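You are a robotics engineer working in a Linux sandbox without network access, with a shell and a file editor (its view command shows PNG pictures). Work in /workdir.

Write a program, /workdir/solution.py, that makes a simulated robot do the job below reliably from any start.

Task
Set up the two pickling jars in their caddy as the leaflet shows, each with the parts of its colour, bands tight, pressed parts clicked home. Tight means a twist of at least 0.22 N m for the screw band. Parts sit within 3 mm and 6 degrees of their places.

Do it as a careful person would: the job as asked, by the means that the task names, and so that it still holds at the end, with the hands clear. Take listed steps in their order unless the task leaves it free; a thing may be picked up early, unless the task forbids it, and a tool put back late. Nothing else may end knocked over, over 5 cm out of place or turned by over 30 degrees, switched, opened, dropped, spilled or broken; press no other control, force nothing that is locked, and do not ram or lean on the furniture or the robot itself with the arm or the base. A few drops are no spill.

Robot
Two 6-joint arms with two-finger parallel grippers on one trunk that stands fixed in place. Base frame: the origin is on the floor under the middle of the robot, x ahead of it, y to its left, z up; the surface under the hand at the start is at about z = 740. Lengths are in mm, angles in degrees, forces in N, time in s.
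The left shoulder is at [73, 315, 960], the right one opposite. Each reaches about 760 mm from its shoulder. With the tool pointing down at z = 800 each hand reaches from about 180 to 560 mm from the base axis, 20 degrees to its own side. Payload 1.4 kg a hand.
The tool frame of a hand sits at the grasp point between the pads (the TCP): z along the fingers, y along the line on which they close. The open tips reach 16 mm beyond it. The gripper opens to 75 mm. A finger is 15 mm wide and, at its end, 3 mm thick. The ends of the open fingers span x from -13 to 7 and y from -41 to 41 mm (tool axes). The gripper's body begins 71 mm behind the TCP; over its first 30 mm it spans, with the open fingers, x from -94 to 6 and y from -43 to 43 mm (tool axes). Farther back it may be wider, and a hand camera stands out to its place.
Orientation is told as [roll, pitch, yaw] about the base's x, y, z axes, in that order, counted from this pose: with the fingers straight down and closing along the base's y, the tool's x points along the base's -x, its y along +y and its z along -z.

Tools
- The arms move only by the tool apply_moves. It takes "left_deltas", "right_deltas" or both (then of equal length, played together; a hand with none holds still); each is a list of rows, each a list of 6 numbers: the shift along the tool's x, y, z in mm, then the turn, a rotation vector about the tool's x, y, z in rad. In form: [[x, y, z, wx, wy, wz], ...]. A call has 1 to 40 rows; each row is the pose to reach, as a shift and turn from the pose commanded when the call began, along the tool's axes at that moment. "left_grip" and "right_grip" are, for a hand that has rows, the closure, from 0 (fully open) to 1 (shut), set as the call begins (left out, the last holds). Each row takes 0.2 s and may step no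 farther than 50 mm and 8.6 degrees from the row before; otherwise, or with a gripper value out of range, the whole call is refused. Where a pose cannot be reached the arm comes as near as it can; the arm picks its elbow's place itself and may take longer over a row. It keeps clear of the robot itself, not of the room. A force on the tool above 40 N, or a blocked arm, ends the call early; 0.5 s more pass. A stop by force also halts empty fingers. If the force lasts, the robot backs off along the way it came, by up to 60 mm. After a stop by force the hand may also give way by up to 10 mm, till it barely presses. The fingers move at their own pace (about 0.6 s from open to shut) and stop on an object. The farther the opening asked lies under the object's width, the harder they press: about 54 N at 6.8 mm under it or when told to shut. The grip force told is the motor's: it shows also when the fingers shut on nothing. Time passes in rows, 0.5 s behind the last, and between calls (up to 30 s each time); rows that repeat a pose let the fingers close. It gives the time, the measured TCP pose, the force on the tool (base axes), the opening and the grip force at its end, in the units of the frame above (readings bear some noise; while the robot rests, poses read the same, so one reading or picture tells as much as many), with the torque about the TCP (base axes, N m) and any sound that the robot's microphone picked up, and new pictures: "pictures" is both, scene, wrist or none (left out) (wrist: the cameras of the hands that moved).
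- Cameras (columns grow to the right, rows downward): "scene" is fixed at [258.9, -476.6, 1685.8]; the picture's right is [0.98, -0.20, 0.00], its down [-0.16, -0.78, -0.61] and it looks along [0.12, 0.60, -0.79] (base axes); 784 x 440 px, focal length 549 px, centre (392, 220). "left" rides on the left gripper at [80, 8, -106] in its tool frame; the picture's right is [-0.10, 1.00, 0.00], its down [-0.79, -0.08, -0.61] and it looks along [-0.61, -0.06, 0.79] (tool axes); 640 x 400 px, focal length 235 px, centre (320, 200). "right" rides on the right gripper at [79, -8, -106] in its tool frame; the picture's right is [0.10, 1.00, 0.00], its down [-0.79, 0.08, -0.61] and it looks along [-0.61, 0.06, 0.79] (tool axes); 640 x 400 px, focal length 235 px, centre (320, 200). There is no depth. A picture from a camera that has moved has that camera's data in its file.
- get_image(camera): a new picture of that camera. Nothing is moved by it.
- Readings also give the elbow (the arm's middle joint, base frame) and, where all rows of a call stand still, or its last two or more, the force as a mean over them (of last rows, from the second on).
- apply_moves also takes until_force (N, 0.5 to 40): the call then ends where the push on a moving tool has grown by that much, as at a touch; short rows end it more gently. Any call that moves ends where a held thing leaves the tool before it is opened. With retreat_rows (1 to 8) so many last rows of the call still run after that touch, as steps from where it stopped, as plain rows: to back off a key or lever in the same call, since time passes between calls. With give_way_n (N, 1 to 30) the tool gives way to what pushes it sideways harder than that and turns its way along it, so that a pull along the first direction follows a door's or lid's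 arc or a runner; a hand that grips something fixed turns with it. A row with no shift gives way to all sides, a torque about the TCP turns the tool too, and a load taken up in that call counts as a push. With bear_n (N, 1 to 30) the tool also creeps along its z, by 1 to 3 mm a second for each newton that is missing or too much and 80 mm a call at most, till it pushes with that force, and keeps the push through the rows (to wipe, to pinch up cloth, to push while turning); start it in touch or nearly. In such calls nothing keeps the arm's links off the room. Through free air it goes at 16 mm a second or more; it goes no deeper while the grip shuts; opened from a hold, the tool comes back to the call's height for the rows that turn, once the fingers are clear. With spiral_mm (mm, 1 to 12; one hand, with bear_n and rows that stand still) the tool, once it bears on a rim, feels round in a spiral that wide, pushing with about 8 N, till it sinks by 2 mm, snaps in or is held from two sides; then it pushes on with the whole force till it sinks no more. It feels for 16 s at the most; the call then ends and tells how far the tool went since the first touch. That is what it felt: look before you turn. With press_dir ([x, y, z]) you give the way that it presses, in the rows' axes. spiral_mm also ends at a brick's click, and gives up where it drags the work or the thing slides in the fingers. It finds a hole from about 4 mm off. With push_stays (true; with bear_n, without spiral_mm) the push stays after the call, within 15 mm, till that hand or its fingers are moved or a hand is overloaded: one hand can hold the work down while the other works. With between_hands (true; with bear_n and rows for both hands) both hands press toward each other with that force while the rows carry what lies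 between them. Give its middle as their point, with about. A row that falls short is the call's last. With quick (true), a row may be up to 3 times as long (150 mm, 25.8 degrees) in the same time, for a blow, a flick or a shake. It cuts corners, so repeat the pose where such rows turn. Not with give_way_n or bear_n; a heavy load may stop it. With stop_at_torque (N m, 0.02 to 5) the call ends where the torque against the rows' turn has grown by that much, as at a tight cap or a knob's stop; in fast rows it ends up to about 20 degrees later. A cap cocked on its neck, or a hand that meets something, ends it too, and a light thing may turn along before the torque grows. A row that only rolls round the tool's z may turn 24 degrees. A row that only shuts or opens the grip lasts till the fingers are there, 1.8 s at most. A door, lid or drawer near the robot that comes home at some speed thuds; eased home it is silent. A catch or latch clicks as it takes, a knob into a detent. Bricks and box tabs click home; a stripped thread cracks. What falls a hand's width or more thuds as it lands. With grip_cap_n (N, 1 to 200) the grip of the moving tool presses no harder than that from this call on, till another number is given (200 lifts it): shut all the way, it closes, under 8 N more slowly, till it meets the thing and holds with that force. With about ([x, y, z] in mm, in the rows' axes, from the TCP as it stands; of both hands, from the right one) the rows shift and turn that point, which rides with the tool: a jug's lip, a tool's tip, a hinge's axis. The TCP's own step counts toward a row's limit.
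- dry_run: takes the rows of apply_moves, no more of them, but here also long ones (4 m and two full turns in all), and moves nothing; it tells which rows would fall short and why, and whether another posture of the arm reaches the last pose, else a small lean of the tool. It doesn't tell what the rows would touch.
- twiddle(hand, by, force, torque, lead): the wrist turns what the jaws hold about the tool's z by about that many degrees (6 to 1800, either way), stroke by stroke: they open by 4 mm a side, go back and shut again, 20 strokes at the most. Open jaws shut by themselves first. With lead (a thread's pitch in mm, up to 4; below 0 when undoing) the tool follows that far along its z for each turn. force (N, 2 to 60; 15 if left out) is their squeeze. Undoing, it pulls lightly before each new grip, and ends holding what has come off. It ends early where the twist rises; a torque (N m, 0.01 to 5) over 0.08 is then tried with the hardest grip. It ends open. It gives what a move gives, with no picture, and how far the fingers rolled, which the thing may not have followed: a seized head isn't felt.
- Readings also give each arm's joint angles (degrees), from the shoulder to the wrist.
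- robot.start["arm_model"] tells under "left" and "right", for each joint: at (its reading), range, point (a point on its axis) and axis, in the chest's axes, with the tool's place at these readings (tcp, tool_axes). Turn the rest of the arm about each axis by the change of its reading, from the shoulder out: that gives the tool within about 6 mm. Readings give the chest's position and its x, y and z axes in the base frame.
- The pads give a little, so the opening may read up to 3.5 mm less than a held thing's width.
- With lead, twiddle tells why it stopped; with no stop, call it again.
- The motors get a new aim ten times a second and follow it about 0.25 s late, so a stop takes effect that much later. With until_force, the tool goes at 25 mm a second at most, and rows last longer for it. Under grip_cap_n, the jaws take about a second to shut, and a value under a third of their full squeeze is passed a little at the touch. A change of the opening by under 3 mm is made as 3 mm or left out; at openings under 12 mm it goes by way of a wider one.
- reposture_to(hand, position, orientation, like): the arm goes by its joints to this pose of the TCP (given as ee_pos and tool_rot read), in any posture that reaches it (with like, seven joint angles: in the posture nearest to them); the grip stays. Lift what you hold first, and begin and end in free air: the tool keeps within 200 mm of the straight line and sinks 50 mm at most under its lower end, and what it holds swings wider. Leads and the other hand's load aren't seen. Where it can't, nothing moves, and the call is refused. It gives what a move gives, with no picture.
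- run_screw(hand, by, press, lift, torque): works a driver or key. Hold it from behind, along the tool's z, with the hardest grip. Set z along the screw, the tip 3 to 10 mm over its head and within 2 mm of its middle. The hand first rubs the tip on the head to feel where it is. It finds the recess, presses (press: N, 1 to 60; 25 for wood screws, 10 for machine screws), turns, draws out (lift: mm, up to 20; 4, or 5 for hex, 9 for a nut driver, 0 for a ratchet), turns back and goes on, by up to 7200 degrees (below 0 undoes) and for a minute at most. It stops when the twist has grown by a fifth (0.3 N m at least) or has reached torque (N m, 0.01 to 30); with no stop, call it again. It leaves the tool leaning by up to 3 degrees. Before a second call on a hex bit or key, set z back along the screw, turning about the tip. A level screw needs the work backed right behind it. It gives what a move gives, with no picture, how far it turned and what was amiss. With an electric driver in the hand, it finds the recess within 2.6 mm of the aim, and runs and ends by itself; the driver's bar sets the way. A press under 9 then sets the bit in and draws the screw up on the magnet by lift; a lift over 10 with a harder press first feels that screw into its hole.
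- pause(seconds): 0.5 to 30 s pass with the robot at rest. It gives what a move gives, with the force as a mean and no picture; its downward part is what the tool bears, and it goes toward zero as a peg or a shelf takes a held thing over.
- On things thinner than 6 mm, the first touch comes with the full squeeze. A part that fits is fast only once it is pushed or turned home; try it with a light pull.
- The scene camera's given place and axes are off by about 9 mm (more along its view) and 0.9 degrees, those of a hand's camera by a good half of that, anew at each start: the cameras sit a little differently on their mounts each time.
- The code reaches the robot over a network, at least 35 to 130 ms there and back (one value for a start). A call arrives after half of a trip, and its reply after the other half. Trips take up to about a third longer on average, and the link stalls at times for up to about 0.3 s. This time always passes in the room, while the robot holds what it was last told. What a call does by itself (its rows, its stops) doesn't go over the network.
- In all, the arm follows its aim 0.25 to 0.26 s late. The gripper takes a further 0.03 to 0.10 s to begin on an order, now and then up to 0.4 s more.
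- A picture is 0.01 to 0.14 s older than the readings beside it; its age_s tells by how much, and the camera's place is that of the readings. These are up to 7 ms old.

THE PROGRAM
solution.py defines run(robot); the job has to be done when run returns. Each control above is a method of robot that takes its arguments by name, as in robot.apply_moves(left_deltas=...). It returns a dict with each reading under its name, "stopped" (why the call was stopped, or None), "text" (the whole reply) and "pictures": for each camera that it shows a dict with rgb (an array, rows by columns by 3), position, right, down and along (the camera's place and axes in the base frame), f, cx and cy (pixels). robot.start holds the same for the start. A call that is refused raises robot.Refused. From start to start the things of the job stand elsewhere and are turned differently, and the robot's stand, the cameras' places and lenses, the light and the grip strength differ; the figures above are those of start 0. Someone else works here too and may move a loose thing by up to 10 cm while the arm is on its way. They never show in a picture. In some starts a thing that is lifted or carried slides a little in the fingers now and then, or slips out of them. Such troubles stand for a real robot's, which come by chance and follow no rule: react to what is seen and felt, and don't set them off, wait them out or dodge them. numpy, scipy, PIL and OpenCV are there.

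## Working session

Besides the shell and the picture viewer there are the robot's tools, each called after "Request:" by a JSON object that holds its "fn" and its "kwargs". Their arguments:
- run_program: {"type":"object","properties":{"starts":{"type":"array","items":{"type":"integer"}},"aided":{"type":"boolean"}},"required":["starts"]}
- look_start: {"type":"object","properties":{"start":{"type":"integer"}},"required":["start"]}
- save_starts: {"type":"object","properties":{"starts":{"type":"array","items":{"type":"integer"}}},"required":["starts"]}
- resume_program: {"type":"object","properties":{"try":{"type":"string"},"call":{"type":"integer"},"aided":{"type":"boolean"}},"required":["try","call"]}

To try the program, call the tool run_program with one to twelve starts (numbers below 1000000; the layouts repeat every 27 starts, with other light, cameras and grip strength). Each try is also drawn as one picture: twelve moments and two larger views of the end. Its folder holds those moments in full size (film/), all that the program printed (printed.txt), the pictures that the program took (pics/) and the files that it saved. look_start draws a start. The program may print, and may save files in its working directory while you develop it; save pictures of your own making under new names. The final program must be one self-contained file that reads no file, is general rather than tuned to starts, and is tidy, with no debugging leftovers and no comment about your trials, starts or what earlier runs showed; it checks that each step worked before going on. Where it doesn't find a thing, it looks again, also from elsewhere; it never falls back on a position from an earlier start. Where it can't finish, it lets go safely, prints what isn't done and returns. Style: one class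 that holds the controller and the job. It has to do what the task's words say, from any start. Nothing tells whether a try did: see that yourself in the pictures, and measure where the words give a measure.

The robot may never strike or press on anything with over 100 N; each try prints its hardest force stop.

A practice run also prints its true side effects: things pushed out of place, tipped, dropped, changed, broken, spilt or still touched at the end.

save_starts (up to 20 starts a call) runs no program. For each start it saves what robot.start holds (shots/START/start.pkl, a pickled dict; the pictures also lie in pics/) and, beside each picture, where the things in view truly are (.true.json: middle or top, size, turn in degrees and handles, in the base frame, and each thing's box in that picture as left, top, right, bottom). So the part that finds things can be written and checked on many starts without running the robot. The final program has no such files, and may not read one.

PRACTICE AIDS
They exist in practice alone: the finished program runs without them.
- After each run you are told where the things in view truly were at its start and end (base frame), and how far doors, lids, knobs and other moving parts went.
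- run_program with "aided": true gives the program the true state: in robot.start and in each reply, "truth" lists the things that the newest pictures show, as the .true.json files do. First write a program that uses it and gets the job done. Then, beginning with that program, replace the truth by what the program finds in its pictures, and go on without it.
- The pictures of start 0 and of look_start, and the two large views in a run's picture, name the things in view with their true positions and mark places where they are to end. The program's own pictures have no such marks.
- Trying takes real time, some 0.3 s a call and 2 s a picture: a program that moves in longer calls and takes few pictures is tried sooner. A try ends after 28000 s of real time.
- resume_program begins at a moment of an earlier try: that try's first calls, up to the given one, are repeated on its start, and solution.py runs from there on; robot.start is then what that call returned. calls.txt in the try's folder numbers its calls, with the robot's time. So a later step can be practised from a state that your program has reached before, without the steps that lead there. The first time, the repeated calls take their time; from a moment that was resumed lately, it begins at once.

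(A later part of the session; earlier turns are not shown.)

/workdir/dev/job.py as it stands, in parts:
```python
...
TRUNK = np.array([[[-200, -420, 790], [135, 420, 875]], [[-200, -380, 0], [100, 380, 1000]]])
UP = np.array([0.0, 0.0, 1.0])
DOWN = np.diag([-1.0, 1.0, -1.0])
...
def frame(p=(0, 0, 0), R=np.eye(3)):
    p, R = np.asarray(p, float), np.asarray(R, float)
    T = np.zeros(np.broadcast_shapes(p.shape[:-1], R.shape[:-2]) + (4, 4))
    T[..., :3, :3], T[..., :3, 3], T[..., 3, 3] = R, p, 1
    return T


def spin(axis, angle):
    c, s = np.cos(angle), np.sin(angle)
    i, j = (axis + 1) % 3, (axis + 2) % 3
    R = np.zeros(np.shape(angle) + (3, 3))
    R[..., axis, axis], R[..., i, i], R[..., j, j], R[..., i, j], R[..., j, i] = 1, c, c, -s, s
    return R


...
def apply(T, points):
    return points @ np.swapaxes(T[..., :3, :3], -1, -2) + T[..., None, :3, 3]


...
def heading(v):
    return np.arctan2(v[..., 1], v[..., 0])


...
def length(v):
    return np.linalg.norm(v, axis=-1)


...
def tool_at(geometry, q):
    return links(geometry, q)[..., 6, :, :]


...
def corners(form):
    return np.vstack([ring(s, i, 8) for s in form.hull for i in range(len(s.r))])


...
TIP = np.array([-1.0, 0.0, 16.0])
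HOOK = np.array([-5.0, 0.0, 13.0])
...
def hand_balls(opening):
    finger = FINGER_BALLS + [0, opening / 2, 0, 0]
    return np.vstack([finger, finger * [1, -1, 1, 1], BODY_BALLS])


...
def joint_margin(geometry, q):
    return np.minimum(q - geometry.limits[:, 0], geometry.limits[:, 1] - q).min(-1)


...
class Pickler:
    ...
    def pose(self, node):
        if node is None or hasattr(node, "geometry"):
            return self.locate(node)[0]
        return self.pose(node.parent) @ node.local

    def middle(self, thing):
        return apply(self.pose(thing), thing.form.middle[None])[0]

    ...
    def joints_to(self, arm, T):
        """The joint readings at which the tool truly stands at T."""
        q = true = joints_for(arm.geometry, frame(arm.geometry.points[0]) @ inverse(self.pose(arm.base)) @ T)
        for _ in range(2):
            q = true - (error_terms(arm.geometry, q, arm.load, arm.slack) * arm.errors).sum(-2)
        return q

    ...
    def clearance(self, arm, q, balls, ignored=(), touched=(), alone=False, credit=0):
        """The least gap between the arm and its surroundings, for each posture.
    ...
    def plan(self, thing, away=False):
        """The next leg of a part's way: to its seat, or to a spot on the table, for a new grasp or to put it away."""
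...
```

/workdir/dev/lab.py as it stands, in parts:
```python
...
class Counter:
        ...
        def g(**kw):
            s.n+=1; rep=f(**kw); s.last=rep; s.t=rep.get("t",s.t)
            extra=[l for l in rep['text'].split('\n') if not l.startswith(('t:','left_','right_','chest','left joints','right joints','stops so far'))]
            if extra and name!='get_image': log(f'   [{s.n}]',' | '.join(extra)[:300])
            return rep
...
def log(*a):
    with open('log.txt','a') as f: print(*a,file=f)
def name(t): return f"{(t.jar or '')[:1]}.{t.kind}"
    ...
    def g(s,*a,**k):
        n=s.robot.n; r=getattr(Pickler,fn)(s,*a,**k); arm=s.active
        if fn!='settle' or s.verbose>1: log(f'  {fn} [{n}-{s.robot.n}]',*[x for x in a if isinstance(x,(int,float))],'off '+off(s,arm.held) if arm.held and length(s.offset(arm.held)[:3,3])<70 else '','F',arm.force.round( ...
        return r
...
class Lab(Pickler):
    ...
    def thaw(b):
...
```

```bash
cd /workdir; grep -l "held thing left" runs/0[345]*/printed.txt | while read f; do echo "$(dirname $f | cut -d/ -f2): $(grep 'held thing left' $f | cut -d: -f1,2 | sed 's/stopped in //' | tr '\n' ';') => $(tail -1 $f | cut -c1-40)"; done; awk '/held thing left/{f=1} f' runs/050_start127/log.txt | grep -v "glide\|settle" | head -75 | cut -c1-200
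```

```text
031_start30: purple airlock: row 7 (left hand); => Both jars are set up.
031_start34: purple bell: row 5 (right hand); => Both jars are set up.
031_start52: purple bell: row 1 (right hand); => Not done: purple bell, purple cap, orang
036_start66: orange jar: row 5 (right hand);tamper: row 18 (right hand); => Both jars are set up.
036_start77: purple grommet: row 9 (right hand); => Not done: purple grommet, purple airlock
039_start82: purple grommet: row 5 (right hand); => Both jars are set up.
039_start86: orange jar: row 5 (right hand); => Both jars are set up.
039_start87: orange bell: row 15 (right hand); => Both jars are set up.
039_start90: purple airlock: row 7 (left hand); => Both jars are set up.
041_start102: purple grommet: row 20 (right hand); => Both jars are set up.
043_start106: orange jar: row 5 (right hand); => Both jars are set up.
043_start109: purple grommet: row 5 (right hand);purple bell: row 12 (left hand);purple bell: row 6 (right hand); => Not done: purple bell, purple cap, orang
048_start120: orange airlock: row 6 (left hand);orange cap: row 10 (right hand); => Both jars are set up.
048_start124: orange jar: row 5 (right hand);purple cap: row 16 (left hand); => Both jars are set up.
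050_start127: orange cap: row 9 (right hand); => Not done: orange cap, tamper
050_start131: orange bell: row 5 (right hand); => Both jars are set up.
050_start134: orange grommet: row 15 (right hand); => Not done: orange grommet, purple airlock
050_start135: purple jar: row 15 (left hand); => Not done: purple jar, orange weight, pur
   [859] stopped in row 9 (right hand): the held thing left the tool; the commanded pose is now the measured one
MISHAP [859] o.cap: stopped in row 9 (right hand): the held thing left the tool; the commanded pose is now the measured one ['g', 'insert', 'travel', 'follow', 'send']
  recover [859-865]  F [ 0.1 -0.4 -0.1] Mz 0.01 w 49.6
== o.cap at call 865 t 1332.3 real 78335
  inspect [ 430. -234.  740.]
   look 867: FOUND o.cap [ 419. -266.  740.]
  inspect [ 419. -266.  747.]
   look 869:
  inspect [ 419. -266.  747.]
   look 872:
IDENTIFIED [872] o.cap [ 420. -267.  747.] tilt 0.0 yaw 112.0
 plan o.cap right cost 1.4 [ 417. -267.  759.] yaw -0 lean -10 -> seat [309. -38. 929.] yaw 80 lean -10 (0.2s)
   look 875: o.cap(111,0.98,0.75)
   look 877: o.cap(128,0.96,0.69)
  close_on [877-880]  F [-0.1 -0.1  2.5] Mz 0.01 w 38.1
   look 882: o.cap(132,0.93,0.67)
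 plan o.cap right cost 1.4 held -> seat [309. -38. 929.] yaw 80 lean -10 (0.0s)
   look 884: o.airlock(108,0.26,0.67) o.cap(132,0.91,0.66) off [-0.2 -1.2 29. ] tilt 0.4
   look 888: p.lid!(24,1.00,0.33) o.lid(21,1.00,0.60) o.airlock(96,0.41,0.64) o.cap(138,0.92,0.68) off [-0.1  0.4 15. ] tilt 0.1
  bear [889-891] 3 off [ 0.1  0.2 12.1] tilt 0.8 F [-0.4  0.9  0.1] Mz 0.04 w 38.1
  bear [891-893] 6 off [ 0.   0.3 12. ] tilt 0.8 F [0.6 0.2 1.9] Mz -0.02 w 38.1
   look 897: o.lid(21,1.00,0.54) o.airlock(93,0.42,0.73) o.cap(138,0.92,0.66) off [-0.4  0.3 13.1] tilt 0.4
  bear [898-900] 3 off [-0.   0.2 12.1] tilt 0.5 F [0.4 0.3 0.2] Mz 0.01 w 38.1
  bear [900-902] 6 off [-0.4  0.4 12.1] tilt 0.4 F [-0.9 -0.8  1.1] Mz 0.01 w 38.1
   look 906: o.lid(21,1.00,0.60) o.airlock(94,0.44,0.70) o.cap(138,0.90,0.69) off [-0.2 -1.  14.4] tilt 0.1
  bear [907-909] 3 off [ 0.  -0.5 12.2] tilt 0.3 F [0.1 0.4 0.2] Mz -0.02 w 38.1
  bear [909-911] 6 off [ 0.1 -0.4 12.1] tilt 0.2 F [0.7 0.  1.4] Mz 0.01 w 38.1
   look 917: o.lid(21,1.00,0.65) o.airlock(97,0.41,0.63) o.cap(138,0.92,0.66) off [ 0.5 -0.1 13.7] tilt 0.5
  bear [918-920] 3 off [ 2.  -0.1 12.1] tilt 0.4 F [0.  0.6 0.2] Mz 0.01 w 38.1
  bear [920-922] 6 off [ 1.9 -0.1 11.8] tilt 0.4 F [-0.3 -0.5  1.7] Mz 0.0 w 38.1
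   look 928: o.lid(21,1.00,0.80) o.airlock(98,0.40,0.66) o.cap(138,0.91,0.67) off [-1.6  1.9 15.8] tilt 0.3
   look 931: o.lid(21,1.00,0.70) o.airlock(96,0.44,0.71) o.cap(138,0.91,0.68) off [ 0.   0.8 14.8] tilt 0.2
  bear [932-934] 3 off [-0.7  1.2 12.1] tilt 0.8 F [-0.7 -0.4  1.6] Mz 0.01 w 38.1
  bear [934-936] 6 off [-1.   1.3 12.2] tilt 0.8 F [ 0.  -0.5  0.8] Mz 0.02 w 38.1
MISHAP [936] o.cap: it doesn't go in ['g', 'insert']
  recover [936-940] off [-2.3  1.4 28.9] tilt 0.3 F [-0.4 -0.9 -1.5] Mz 0.0 w 38.1
== o.cap at call 940 t 1436.5 real 78485
 plan o.cap right cost 1.8 held -> seat [307. -35. 929.] yaw -9 lean -11 (0.0s)
   look 942: o.airlock(110,0.22,0.74) o.cap(138,0.96,0.51) off [-1.4  0.6 27.7] tilt 0.1
   look 947: p.lid!(23,1.00,0.34) o.lid(21,1.00,0.47) o.airlock(96,0.30,0.79) o.cap(138,0.97,0.56) off [-0.1 -0.6 13.9] tilt 0.2
  bear [948-950] 3 off [ 0.7 -0.5 12. ] tilt 0.9 F [0.2 0.4 1. ] Mz 0.0 w 38.1
  bear [950-952] 6 off [ 0.6 -0.6 11.8] tilt 0.8 F [0.4 0.6 1.6] Mz 0.03 w 38.1
   look 956: p.lid!(23,1.00,0.21) o.lid(21,1.00,0.46) o.airlock(97,0.29,0.79) o.cap(138,0.96,0.52) off [-0.1  0.3 14.6] tilt 0.1
  bear [957-959] 3 off [ 0.   0.1 11.9] tilt 0.6 F [-0.6 -1.3  0.3] Mz 0.03 w 38.1
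  bear [959-961] 6 off [-0.   0.1 11.8] tilt 0.6 F [ 0.2 -0.3  1.2] Mz 0.0 w 38.1
   look 966: o.lid(21,1.00,0.48) o.airlock(96,0.28,0.74) o.cap(138,0.97,0.57) off [-1.  -0.8 13. ] tilt 0.2
  bear [967-969] 3 off [-0.4 -0.7 12. ] tilt 0.6 F [ 1.  -0.1  1.1] Mz -0.04 w 38.1
  bear [969-971] 6 off [-0.6 -0.9 11.7] tilt 0.5 F [-0.8 -0.7  1. ] Mz -0.01 w 38.1
   look 977: p.lid!(23,1.00,0.23) o.lid(21,1.00,0.45) o.airlock(95,0.30,0.72) o.cap(138,0.97,0.59) off [-1.1  0.3 12.9] tilt 0.5
   look 979: p.lid!(23,1.00,0.20) o.lid(20,1.00,0.37) o.airlock(97,0.27,0.76) o.cap(138,0.96,0.53) off [ 1.3  0.  14.9] tilt 0.1
  bear [980-982] 3 off [ 2.1 -0.1 11.7] tilt 0.5 F [ 0.8 -0.4  1.1] Mz 0.02 w 38.1
  bear [982-984] 6 off [ 2.3  0.1 11.6] tilt 0.5 F [-0.6 -0.3  0.8] Mz 0.04 w 38.1
   look 989: p.lid!(23,1.00,0.20) o.lid(21,1.00,0.41) o.airlock(94,0.31,0.76) o.cap(138,0.96,0.60) off [-1.3  1.  13.1] tilt 0.3
  bear [990-992] 3 off [-1.   0.7 11.8] tilt 0.5 F [ 0.5 -0.2  0.9] Mz 0.0 w 38.1
  bear [992-994] 6 off [-1.1  0.8 11.7] tilt 0.5 F [0.2 0.2 0.2] Mz 0.01 w 38.1
MISHAP [994] o.cap: it doesn't go in ['g', 'insert']
  recover [994-998] off [-2.2  1.2 28.9] tilt 0.1 F [-0.7 -0.9  0.1] Mz 0.02 w 38.1
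== o.cap at call 998 t 1505.6 real 78628
 plan o.cap right cost 6.4 held -> RELAY [319. 138. 759.] yaw 64 lean -11 (3.5s)
   look 1000: o.cap(138,0.83,0.65)
  bear [1003-1005] 1  F [-1.7 -0.8  0.2] Mz -0.01 w 38.1
   look 1009: o.cap(120,0.94,0.68)
  set_down [998-1009]  F [-1.4  0.  -0.4] Mz 0.0 w 55.1
== o.cap at call 1009 t 1525.8 real 78650
 plan o.cap left cost 1.4 [317. 142. 760.] yaw -26 lean -15 -> seat [307. -32. 929.] yaw -54 lean -15 (0.2s)
   look 1013: o.cap(110,0.96,0.71)
   look 1015: o.cap(129,0.91,0.76)
  close_on [1015-1018]  F [ 0.3 -0.1  2.7] Mz 0.04 w 37.7
   look 1020: o.cap(133,0.87,0.59)
 plan o.cap left cost 1.3 held -> seat [310. -37. 928.] yaw -55 lean -15 (0.0s)
   look 1022: p.lid!(22,1.00,0.23) o.airlock(116,0.51,0.71) o.cap(133,0.89,0.62) off [-1.  -3.7 29.3] tilt 0.3
   look 1027: p.lid!(23,1.00,0.27) o.lid(26,1.00,0.50) o.airlock(108,0.66,0.72) o.cap(133,0.90,0.65) off [-1.2 -0.3 15.2] tilt 0.1
   look 1032: p.lid!(22,1.00,0.27) o.lid(26,1.00,0.47) o.airlock(107,0.67,0.66) o.cap(133,0.90,0.63) off [ 1.   0.1 12.9] tilt 0.1
   look 1034: p.lid!(22,1.00,0.16) o.lid(26,1.00,0.36) o.airlock(109,0.64,0.64) o.cap(133,0.90,0.64) off [ 0.5  0.  14.6] tilt 0.2
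  bear [1035-1037] 3 off [-0.2 -1.2 12.8] tilt 1.2 F [ 1.  -1.2  2. ] Mz -0.03 w 37.7
```

```bash
cd /workdir/dev; W=320 python3 zoom.py o.cap 35 050_start127:869 872 877 888 1009 1027; cp ../v/a.png ../v/b.png; awk '/held thing left/{f=1} f' ../runs/050_start134/log.txt | grep -v "glide\|settle" | head -30 | cut -c1-200; echo; grep -B14 -A32 "held thing left" ../runs/050_start135/log.txt | grep -v "glide\|settle" | cut -c1-200 | head -50
```

```text
   [548] stopped in row 15 (right hand): the held thing left the tool; the commanded pose is now the measured one
MISHAP [548] o.grommet: stopped in row 15 (right hand): the held thing left the tool; the commanded pose is now the measured one ['g', 'insert', 'travel', 'follow', 'send']
   look 555: o.lid(30,1.00,0.82) o.band(180,0.98,0.81) o.grommet!(67,0.71,0.35)
  leave [552-555]  F [ 0.2 -0.1  0.1] Mz -0.05 w 32.0
  recover [548-555]  F [ 0.2 -0.1  0.1] Mz -0.05 w 32.0
== o.grommet at call 555 t 960.7 real 77868
  inspect [ 562. -271.  867.]
   look 557: o.lid(32,1.00,0.82) o.grommet!(54,1.00,0.43)
 plan o.grommet left cost inf [ 549. -275.  869.] yaw -4 lean -64 -> seat [ 555. -274.  881.] yaw 26 lean -61 (0.1s)
MISHAP [557] o.grommet: there is no way to take it there []
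== o.grommet at call 557 t 965.8 real 77872
 plan o.grommet left cost inf [ 549. -275.  869.] yaw -4 lean -64 -> seat [ 555. -274.  881.] yaw 26 lean -61 (0.1s)
MISHAP [557] o.grommet: there is no way to take it there []
== end at call 558 t 974.6 real 77877
cpu 127.419366974

   look 38: p.jar(348,0.93,0.68)
  close_on [38-46]  F [ 0.  -0.4  0.2] Mz 0.0 w 49.3
   look 48: p.jar(379,0.89,0.72)
 plan p.jar left cost 1.9 held -> seat [462. 236. 854.] yaw -0 lean -44 (0.0s)
   [49] heard: thud, thud | stopped in row 15 (left hand): the held thing left the tool; the commanded pose is now the measured one
MISHAP [49] p.jar: stopped in row 15 (left hand): the held thing left the tool; the commanded pose is now the measured one ['g', 'insert', 'travel', 'follow', 'send']
   [50] heard: thud, thud, thud
  recover [49-55]  F [-0.4  0.  -0. ] Mz 0.0 w 60.2
== p.jar at call 55 t 122.2 real 76390
  inspect [626. 430. 740.]
   look 57: p.band!(48,0.23,0.22) p.bell!(41,0.09,0.34) LOST p.band [312. 305. 740.]
  inspect [626. 430. 740.]
   look 59: p.bell!(41,0.02,0.28) FOUND p.jar [543. 428. 729.]
  inspect [543. 427. 780.]
   look 61: p.jar!(231,0.98,0.22)
  inspect [543. 427. 779.]
   look 64: p.jar!(276,0.37,0.33)
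IDENTIFIED [64] p.jar [543. 427. 791.] tilt 0.0 yaw 0.0
  inspect [543. 427. 788.]
   look 67: p.jar!(240,0.00,0.26)
  inspect [543. 427. 788.]
   look 70: p.jar!(279,0.00,0.21)
  inspect [543. 427. 788.]
   look 73: p.jar!(140,0.73,0.45) FOUND p.band [298. 288. 740.]
  inspect [517. 444. 788.]
   look 76: p.jar!(147,0.00,0.18)
  inspect [517. 444. 788.]
   look 78: p.jar!(144,0.02,0.19) p.bell!(25,0.27,0.34)
  inspect [517. 444. 788.]
   look 80: p.jar!(253,0.00,0.09) p.bell!(28,0.29,0.31) LOST p.jar [517. 444. 740.]
MISHAP [80] p.jar: it can't be found ['seek']
== o.jar at call 80 t 231.5 real 76541
  inspect [517. 444. 740.]
   look 83: p.bell!(40,0.01,0.15) FOUND p.jar [535. 436. 740.]
 plan o.jar left cost 4.7 [551. -12. 848.] yaw -69 lean -35 -> seat [462.  94. 858.] yaw 43 lean -35 (0.1s)
   look 86:
```

View /workdir/v/b.png

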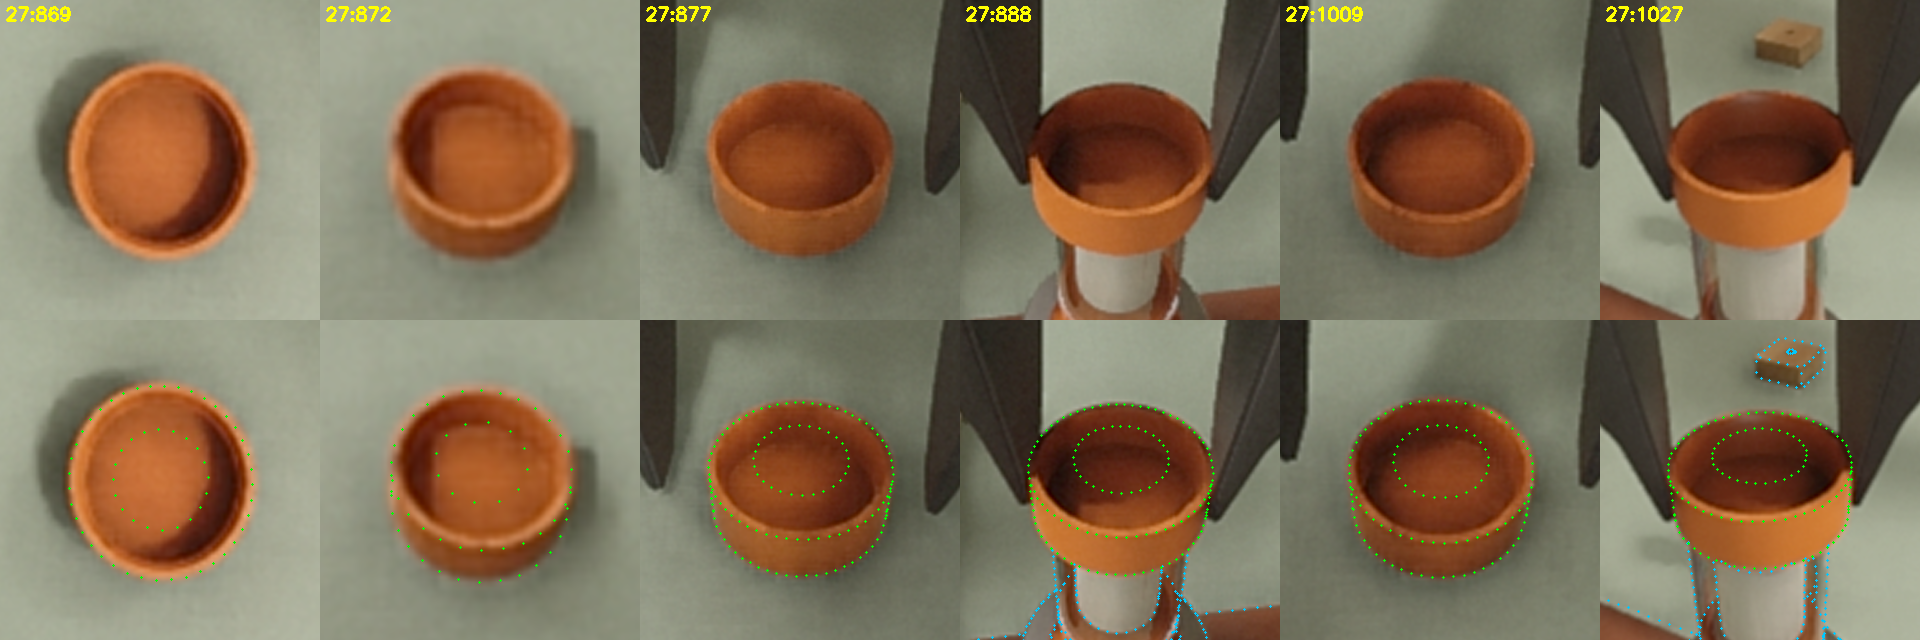

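View /workdir/runs/050_start134/film.png

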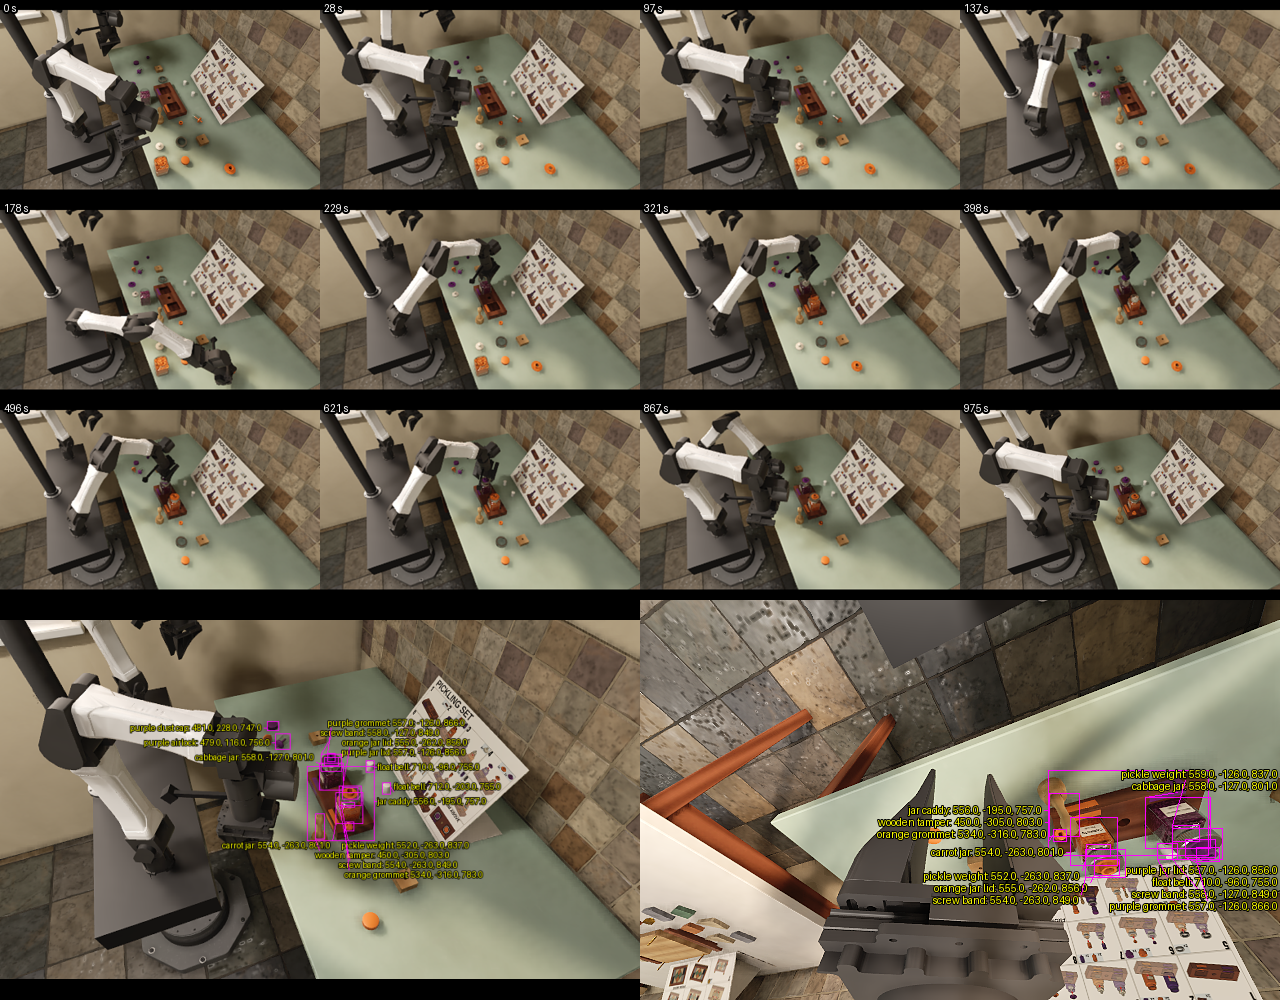

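```bash
cd /workdir/dev; cat > t_tr.py <<'E'
from lab import *
import job, re
run='050_start172'
# gaps at refusals
L=open(f'/workdir/runs/{run}/log.txt').read()
c=Lab.thaw(open(f'/workdir/runs/{run}/state_160.pkl','rb').read()); c.quiet=True
t=next(t for t in c.things if name(t)=='o.weight'); print(c.pose(t)[:3,3])
tg=job.trunk_gap
for extra in (0,5,10,15,20,30):
    job.trunk_gap=lambda g,q,b:tg(g,q,b)-extra
    t0=time.time(); leg=c.plan(t); T=c.pose(t)@leg.grasp; q=c.joints_to(leg.arm,T)
    b=hand_balls(30); P=apply(tool_at(leg.arm.geometry,q),b[:,:3]); g=np.minimum(*(length(P - np.clip(P, *box)) for box in TRUNK))-b[:,3]
    print(extra,leg.arm.side,round(leg.cost,1),T[:3,3].round(),'z',T[:3,2],'y',T[:3,1],'relay' if leg.spot is not None else '',np.degrees(q).round(),'gap',g.min().round(),b[g.argmin()],P[g.argmin()].round(),f'{time.time()-t0:.0f}s')
E
python3 t_tr.py; grep -A1 "plan o.weight" ../runs/050_start172/log.txt | grep -v "^--" | cut -c1-170 | tail -30; grep "MISHAP" ../runs/050_start172/log.txt | cut -d: -f2 | sort | uniq -c
```

```text
[189.58 314.69 740.05]
0 left 8.8 [191. 311. 772.] z [-0.16  0.34 -0.93] y [-0.98  0.    0.17]  [ -3.   4.  67. -60.  19.  95.] gap 24.0 [-10.  29. -86.  18.] [177. 286. 857.] 5s
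5 left 19.1 [191. 314. 772.] z [-0.19 -0.02 -0.98] y [-0.93  0.34  0.17]  [ 18.  11.  62. -62.   2.  55.] gap 30.0 [  87.    0. -115.   25.] [188. 230. 890.] 5s
10 left 30.9 [192. 315. 772.] z [-0.26 -0.16 -0.95] y [-0.89  0.42  0.17]  [ 22.  19.  56. -57.  -3.  45.] gap 35.0 [ -6.  26. -44.  12.] [182. 333. 815.] 5s
15 left 62.3 [193. 315. 773.] z [-0.52 -0.07 -0.85] y [-0.42  0.89  0.17] relay [ 10.  35.  40. -43.   0.  20.] gap 40.0 [  87.    0. -115.   25.] [189. 277. 912.] 5s
20 left 84.8 [195. 316. 772.] z [-0.64 -0.13 -0.75] y [ 0.    0.98 -0.17] relay [  6.  45.  31. -35.  -4.  -9.] gap 50.0 [  4.  -16.5  14.    2. ] [181. 291. 766.] 5s
30 left inf [181. 315. 768.] z [ 0.87 -0.09 -0.49] y [ 0.    0.98 -0.17]  [  94.   27.   97. -109.  -59.  -95.] gap -42.0 [ -44.    0. -166.   42.] [ 58. 332. 887.] 0s
 plan o.weight left cost 8.6 [191. 317. 772.] yaw -95 lean -15 -> seat [370. 237. 856.] yaw -6 lean -15 (5.9s)
   look 313: o.weight(128,1.00,0.67)
 plan o.weight left cost 10.6 [191. 311. 772.] yaw -270 lean -15 -> seat [370. 237. 856.] yaw -6 lean -15 (5.9s)
   look 321: o.weight(127,0.86,0.64)
 plan o.weight left cost 11.5 [191. 317. 772.] yaw -95 lean -15 -> seat [371. 237. 856.] yaw -6 lean -15 (5.7s)
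   look 329: o.weight(129,1.00,0.67)
 plan o.weight left cost 12.0 [191. 312. 772.] yaw 75 lean -5 -> seat [372. 237. 855.] yaw -6 lean -5 (5.6s)
   look 338: o.weight(123,0.92,0.65)
 plan o.weight left cost 13.4 [191. 310. 772.] yaw -265 lean -25 -> seat [369. 237. 856.] yaw -6 lean -25 (5.6s)
   [344] left hand out of reach, approached as far as the arm can: row 19 (row 19: the arm would meet the robot's body; short by 3.0 mm and 1.0 degrees)
 plan o.weight left cost 14.0 [191. 316. 772.] yaw -80 lean -5 -> seat [372. 237. 855.] yaw -6 lean -5 (5.8s)
   [350] left hand out of reach, approached as far as the arm can: row 34 (row 34: the arm would meet the robot's body; short by 5.0 mm and 0.0 degrees)
 plan o.weight right cost 14.4 [191. 308. 771.] yaw -265 lean -40 -> seat [370. 231. 855.] yaw 54 lean -40 (5.9s)
   [357] right hand out of reach, approached as far as the arm can: row 8 (row 8: the arm would meet the robot's body; short by 4.0 mm and 0.0 degrees)
 plan o.weight left cost 14.5 [191. 318. 772.] yaw -95 lean -20 -> seat [370. 237. 856.] yaw -6 lean -20 (5.7s)
   [364] left hand out of reach, approached as far as the arm can: row 37 (row 37: the arm would meet the robot's body; short by 6.0 mm and 3.0 degrees)
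 plan o.weight left cost 15.1 [191. 312. 772.] yaw 75 lean -5 -> seat [372. 237. 855.] yaw -6 lean -5 (5.7s)
   look 371: o.weight(123,0.90,0.64)
 plan o.weight left cost 16.4 [191. 310. 772.] yaw -270 lean -20 -> seat [370. 237. 856.] yaw -6 lean -20 (5.4s)
   [377] left hand out of reach, approached as far as the arm can: row 17 (row 17: the arm would meet the robot's body; short by 6.0 mm and 1.0 degrees)
 plan o.weight left cost 17.3 [191. 316. 772.] yaw -80 lean -5 -> seat [372. 237. 855.] yaw -6 lean -5 (4.9s)
   [383] left hand out of reach, approached as far as the arm can: row 31 (row 31: the arm would meet the robot's body; short by 5.0 mm and 0.0 degrees)
 plan o.weight right cost 17.6 [191. 308. 771.] yaw -265 lean -40 -> seat [370. 232. 855.] yaw 54 lean -40 (4.8s)
   [390] right hand out of reach, approached as far as the arm can: row 8 (row 8: the arm would meet the robot's body; short by 4.0 mm and 0.0 degrees)
 plan o.weight left cost 17.8 [191. 319. 772.] yaw -95 lean -25 -> seat [369. 237. 856.] yaw -6 lean -25 (5.1s)
   [397] left hand out of reach, approached as far as the arm can: row 38 (row 38: the arm would meet the robot's body; short by 4.0 mm and 2.0 degrees)
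 plan o.weight left cost 18.4 [191. 312. 772.] yaw 75 lean -5 -> seat [372. 237. 855.] yaw -6 lean -5 (5.8s)
   look 404: o.weight(123,0.90,0.65)
 plan o.weight left cost 18.8 [191. 310. 772.] yaw -265 lean -25 -> seat [369. 237. 856.] yaw -6 lean -25 (4.8s)
   [411] left hand out of reach, approached as far as the arm can: row 20 (row 20: the arm would meet the robot's body; short by 4.0 mm and 1.0 degrees)
      7  the arm can't get there ['pick', 'g', 'settle', 'glide', 'glide', 'follow', 'send']
      4  the arm can't get there ['pick', 'glide', 'glide', 'follow', 'send']
     21  the arm can't get there ['pick', 'travel', 'follow', 'send']
```

```bash
cd /workdir/dev; cat > t_dr.py <<'E'
from lab import *
import job
for run,n in (('050_start133',35),('043_start106',32)):
    c=Lab.thaw(open(f'/workdir/runs/{run}/state_{n}.pkl','rb').read()); c.quiet=True
    thing=next(t for t in c.things if name(t)=='p.cap'); self=c
    print(run,c.pose(thing)[:3,3],c.leaflet[:3,3],np.degrees(heading(c.leaflet[:3,0])),[np.degrees(a.errors[0]).round(1) for a in c.arms],c.table_edges)
    pose=self.pose(thing); body, others = apply(pose, corners(thing.form)), [t for t in self.things if t is not thing]
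    foot = self.middle(thing) * [1, 1, 0]
    yaws, pitches, rolls = np.radians(list(product((-20, 0, 20), range(-65, -19, 5), range(-105, 106, 15)))).T
    arm=c.arms[0]
    for aside, far in product(np.radians(range(-60, 61, 15)), (30, 60)):
        way = heading(foot - arm.geometry.points[0]) + aside
        ahead = spin(2, way)[:, 0]
        rim = body[(body @ (ahead + 2 * UP)).argmax()]
        rim = foot + rim[2] * UP + ahead * ((rim - foot) @ ahead)
        slopes = frame(rim, spin(2, way + yaws) @ spin(1, pitches) @ DOWN)
        tools, shift = slopes @ frame(HOOK, spin(2, rolls)) @ frame(-TIP), -far * ahead
        q = self.joints_to(arm, frame([30 * UP, 0 * UP, shift / 2, shift, shift + 30 * UP])[:, None] @ tools)
        margin = np.degrees(joint_margin(arm.geometry, q).min(0)); fits=margin>6
        room=self.room(body + np.linspace(0.2, 1, 5)[:, None, None] * shift, others).min()
        gap = self.clearance(arm, q, hand_balls(0), [thing], [None], alone=True).min(0)
        k=np.minimum(gap-4,margin-6).argmax()
        print(round(np.degrees(aside)),far,'fits',fits.sum(),'room',room.round(),'best gap',gap[fits].max(initial=-99).round(1),'joint best',gap[k].round(1),margin[k].round(1),np.degrees([yaws[k],pitches[k],rolls[k]]))
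E
python3 t_dr.py
```

```text
050_start133 [0. 0. 0.] [752.83  32.03 740.  ] -4.050990660885902 [array([-0.7,  0.4,  0.2, -3.8,  2.4, -1.5]), array([-0.1,  0.5,  0.4, -3.3,  0.9,  3.7])] [[   0.    1.  620.]
 [  -1.    0. -320.]
 [   0.   -1.  730.]
 [   1.    0. 1050.]]
-60 30 fits 0 room 90.0 best gap -99.0 joint best -390.3 -34.5 [-20. -65. -90.]
-60 60 fits 0 room 90.0 best gap -99.0 joint best -390.3 -34.5 [-20. -65. -90.]
-45 30 fits 0 room 90.0 best gap -99.0 joint best -402.7 -54.8 [ 20. -65.  90.]
-45 60 fits 0 room 90.0 best gap -99.0 joint best -407.2 -55.7 [ 20. -65.  90.]
-30 30 fits 0 room 90.0 best gap -99.0 joint best -398.8 -55.2 [ 20. -65.  90.]
-30 60 fits 0 room 90.0 best gap -99.0 joint best -399.6 -57.1 [ 20. -65.  90.]
-15 30 fits 0 room 90.0 best gap -99.0 joint best -398.6 -55.1 [ 20. -65. -90.]
-15 60 fits 0 room 90.0 best gap -99.0 joint best -399.6 -56.9 [ 20. -65. -90.]
0 30 fits 0 room 90.0 best gap -99.0 joint best -398.8 -54.8 [  0. -65. -90.]
0 60 fits 0 room 90.0 best gap -99.0 joint best -400.1 -56.8 [  0. -65. -90.]
15 30 fits 0 room 90.0 best gap -99.0 joint best -399.4 -54.3 [-20. -65. -90.]
15 60 fits 0 room 90.0 best gap -99.0 joint best -400.6 -56.4 [-20. -65. -90.]
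30 30 fits 0 room 90.0 best gap -99.0 joint best -399.3 -55.2 [-20. -65. -90.]
30 60 fits 0 room 90.0 best gap -99.0 joint best -401.1 -56.9 [-20. -65. -90.]
45 30 fits 0 room 90.0 best gap -99.0 joint best -406.8 -37.0 [ 20. -65.  90.]
45 60 fits 0 room 90.0 best gap -99.0 joint best -406.8 -37.0 [ 20. -65.  90.]
60 30 fits 0 room 90.0 best gap -99.0 joint best -386.3 -33.6 [ 20. -65.  90.]
60 60 fits 0 room 90.0 best gap -99.0 joint best -386.3 -33.6 [ 20. -65.  90.]
043_start106 [751.44 242.11 739.98] [757.18  -8.52 740.  ] -4.94623721577781 [array([-0.7,  0.4, -0.4, -3.5,  2.5, -1.6]), array([-0.2,  0.4, -0. , -3.2,  1. ,  3.6])] [[   0.    1.  630.]
 [  -1.    0. -330.]
 [   0.   -1.  730.]
 [   1.    0. 1060.]]
-60 30 fits 9 room 69.0 best gap 6.2 joint best 6.2 16.6 [ 20. -60.  75.]
-60 60 fits 9 room 57.0 best gap 6.2 joint best 6.2 14.1 [ 20. -60.  75.]
-45 30 fits 27 room 62.0 best gap 4.2 joint best 4.2 11.3 [  0. -60.  75.]
-45 60 fits 27 room 43.0 best gap 4.2 joint best 4.2 8.8 [  0. -60.  75.]
-30 30 fits 60 room 57.0 best gap 5.3 joint best 5.3 26.4 [  0. -60.  60.]
-30 60 fits 59 room 32.0 best gap 5.3 joint best 5.3 26.4 [  0. -60.  60.]
-15 30 fits 86 room 54.0 best gap 10.6 joint best 10.6 14.6 [-20. -55.  75.]
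-15 60 fits 84 room 25.0 best gap 10.6 joint best 10.6 14.6 [-20. -55.  75.]
0 30 fits 88 room 52.0 best gap 4.7 joint best 4.7 11.6 [-20. -55.  45.]
0 60 fits 88 room 22.0 best gap 5.9 joint best 5.9 11.6 [-20. -55.  45.]
15 30 fits 81 room 48.0 best gap -3.2 joint best -0.1 0.3 [  0. -20. -60.]
15 60 fits 80 room 23.0 best gap -9.4 joint best -0.1 0.3 [  0. -20. -60.]
30 30 fits 54 room 42.0 best gap -5.1 joint best 0.5 0.3 [ 20. -30. -30.]
30 60 fits 52 room 23.0 best gap -12.0 joint best 0.5 0.3 [ 20. -30. -30.]
45 30 fits 26 room 39.0 best gap -13.5 joint best 1.9 0.3 [-20. -20. -60.]
45 60 fits 24 room 11.0 best gap -16.6 joint best 2.6 0.3 [-20. -20. -60.]
60 30 fits 9 room 39.0 best gap -23.3 joint best 4.2 0.4 [ 20. -65. 105.]
60 60 fits 9 room 11.0 best gap -23.3 joint best 0.7 0.4 [ 20. -65.  90.]
```

```bash
cd /workdir; ls; wc -l src/*; cat build.sh; ls runs 2>/dev/null | tail -5; ls dev
```

```text
build.sh
dev
pics
runs
shots
solution.py
src
src_v1
src_v2
src_v3
src_v4
src_v5
src_v6
start0
v
   180 src/a_head.py
   158 src/b_shapes.py
   264 src/c_vision.py
    78 src/d_hand.py
   558 src/e_model.py
   240 src/f_move.py
   174 src/g_plan.py
   323 src/h_work.py
   245 src/i_job.py
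  2220 total
#!/bin/sh
cat /workdir/src/[a-z]_*.py > /workdir/dev/job.py
050_start133
050_start134
050_start135
050_start136
050_start172
A.txt
B.txt
__pycache__
all.txt
arm1.py
arm2.py
arm3.py
arm4.py
ba.pkl
ba.py
bells.py
cache.py
cal1.py
close.py
crop.py
e1.py
e2.py
e40.py
e41.py
ed.py
ends.py
ex.py
exp1.py
exp2.py
fa.py
fing.py
geo.json
id1.py
id2.py
id3.py
id4.py
job.py
job_new.py
job_v6.py
k2.py
keep.py
keep2.py
kin.py
lab.py
labels.pkl
lag.py
leaf.py
leaf2.py
log.txt
o0.txt
o27.txt
part_aa
part_ab
poses_005_start0.pkl
poses_005_start27.pkl
presses.py
reg.py
show.py
sim.py
slid.py
sum.sh
sv.py
svall.py
t1.py
t10.py
t11.py
t12.py
t126.py
t126b.py
t13.py
t14.py
t145.py
t145b.py
t145c.py
t15.py
t16.py
t17.py
t18.py
t19.py
t2.py
t20.py
t21.py
t22.py
t23.py
t24.py
t25.py
t26.py
t27.py
t28.py
t3.py
t30.py
t31.py
t32.py
t33.py
t4.py
t5.py
t6.py
t7.py
t8.py
t9.py
t_dbg.py
t_dbg2.py
t_dr.py
t_f.py
t_jar.py
t_jar2.py
t_jar3.py
t_label.py
t_label2.py
t_pre.py
t_shade.py
t_survey.py
t_tr.py
t_w.py
t_w2.py
tb.py
tb2.py
tb3.py
vis.py
why.py
wrapper.py
zoom.py
```

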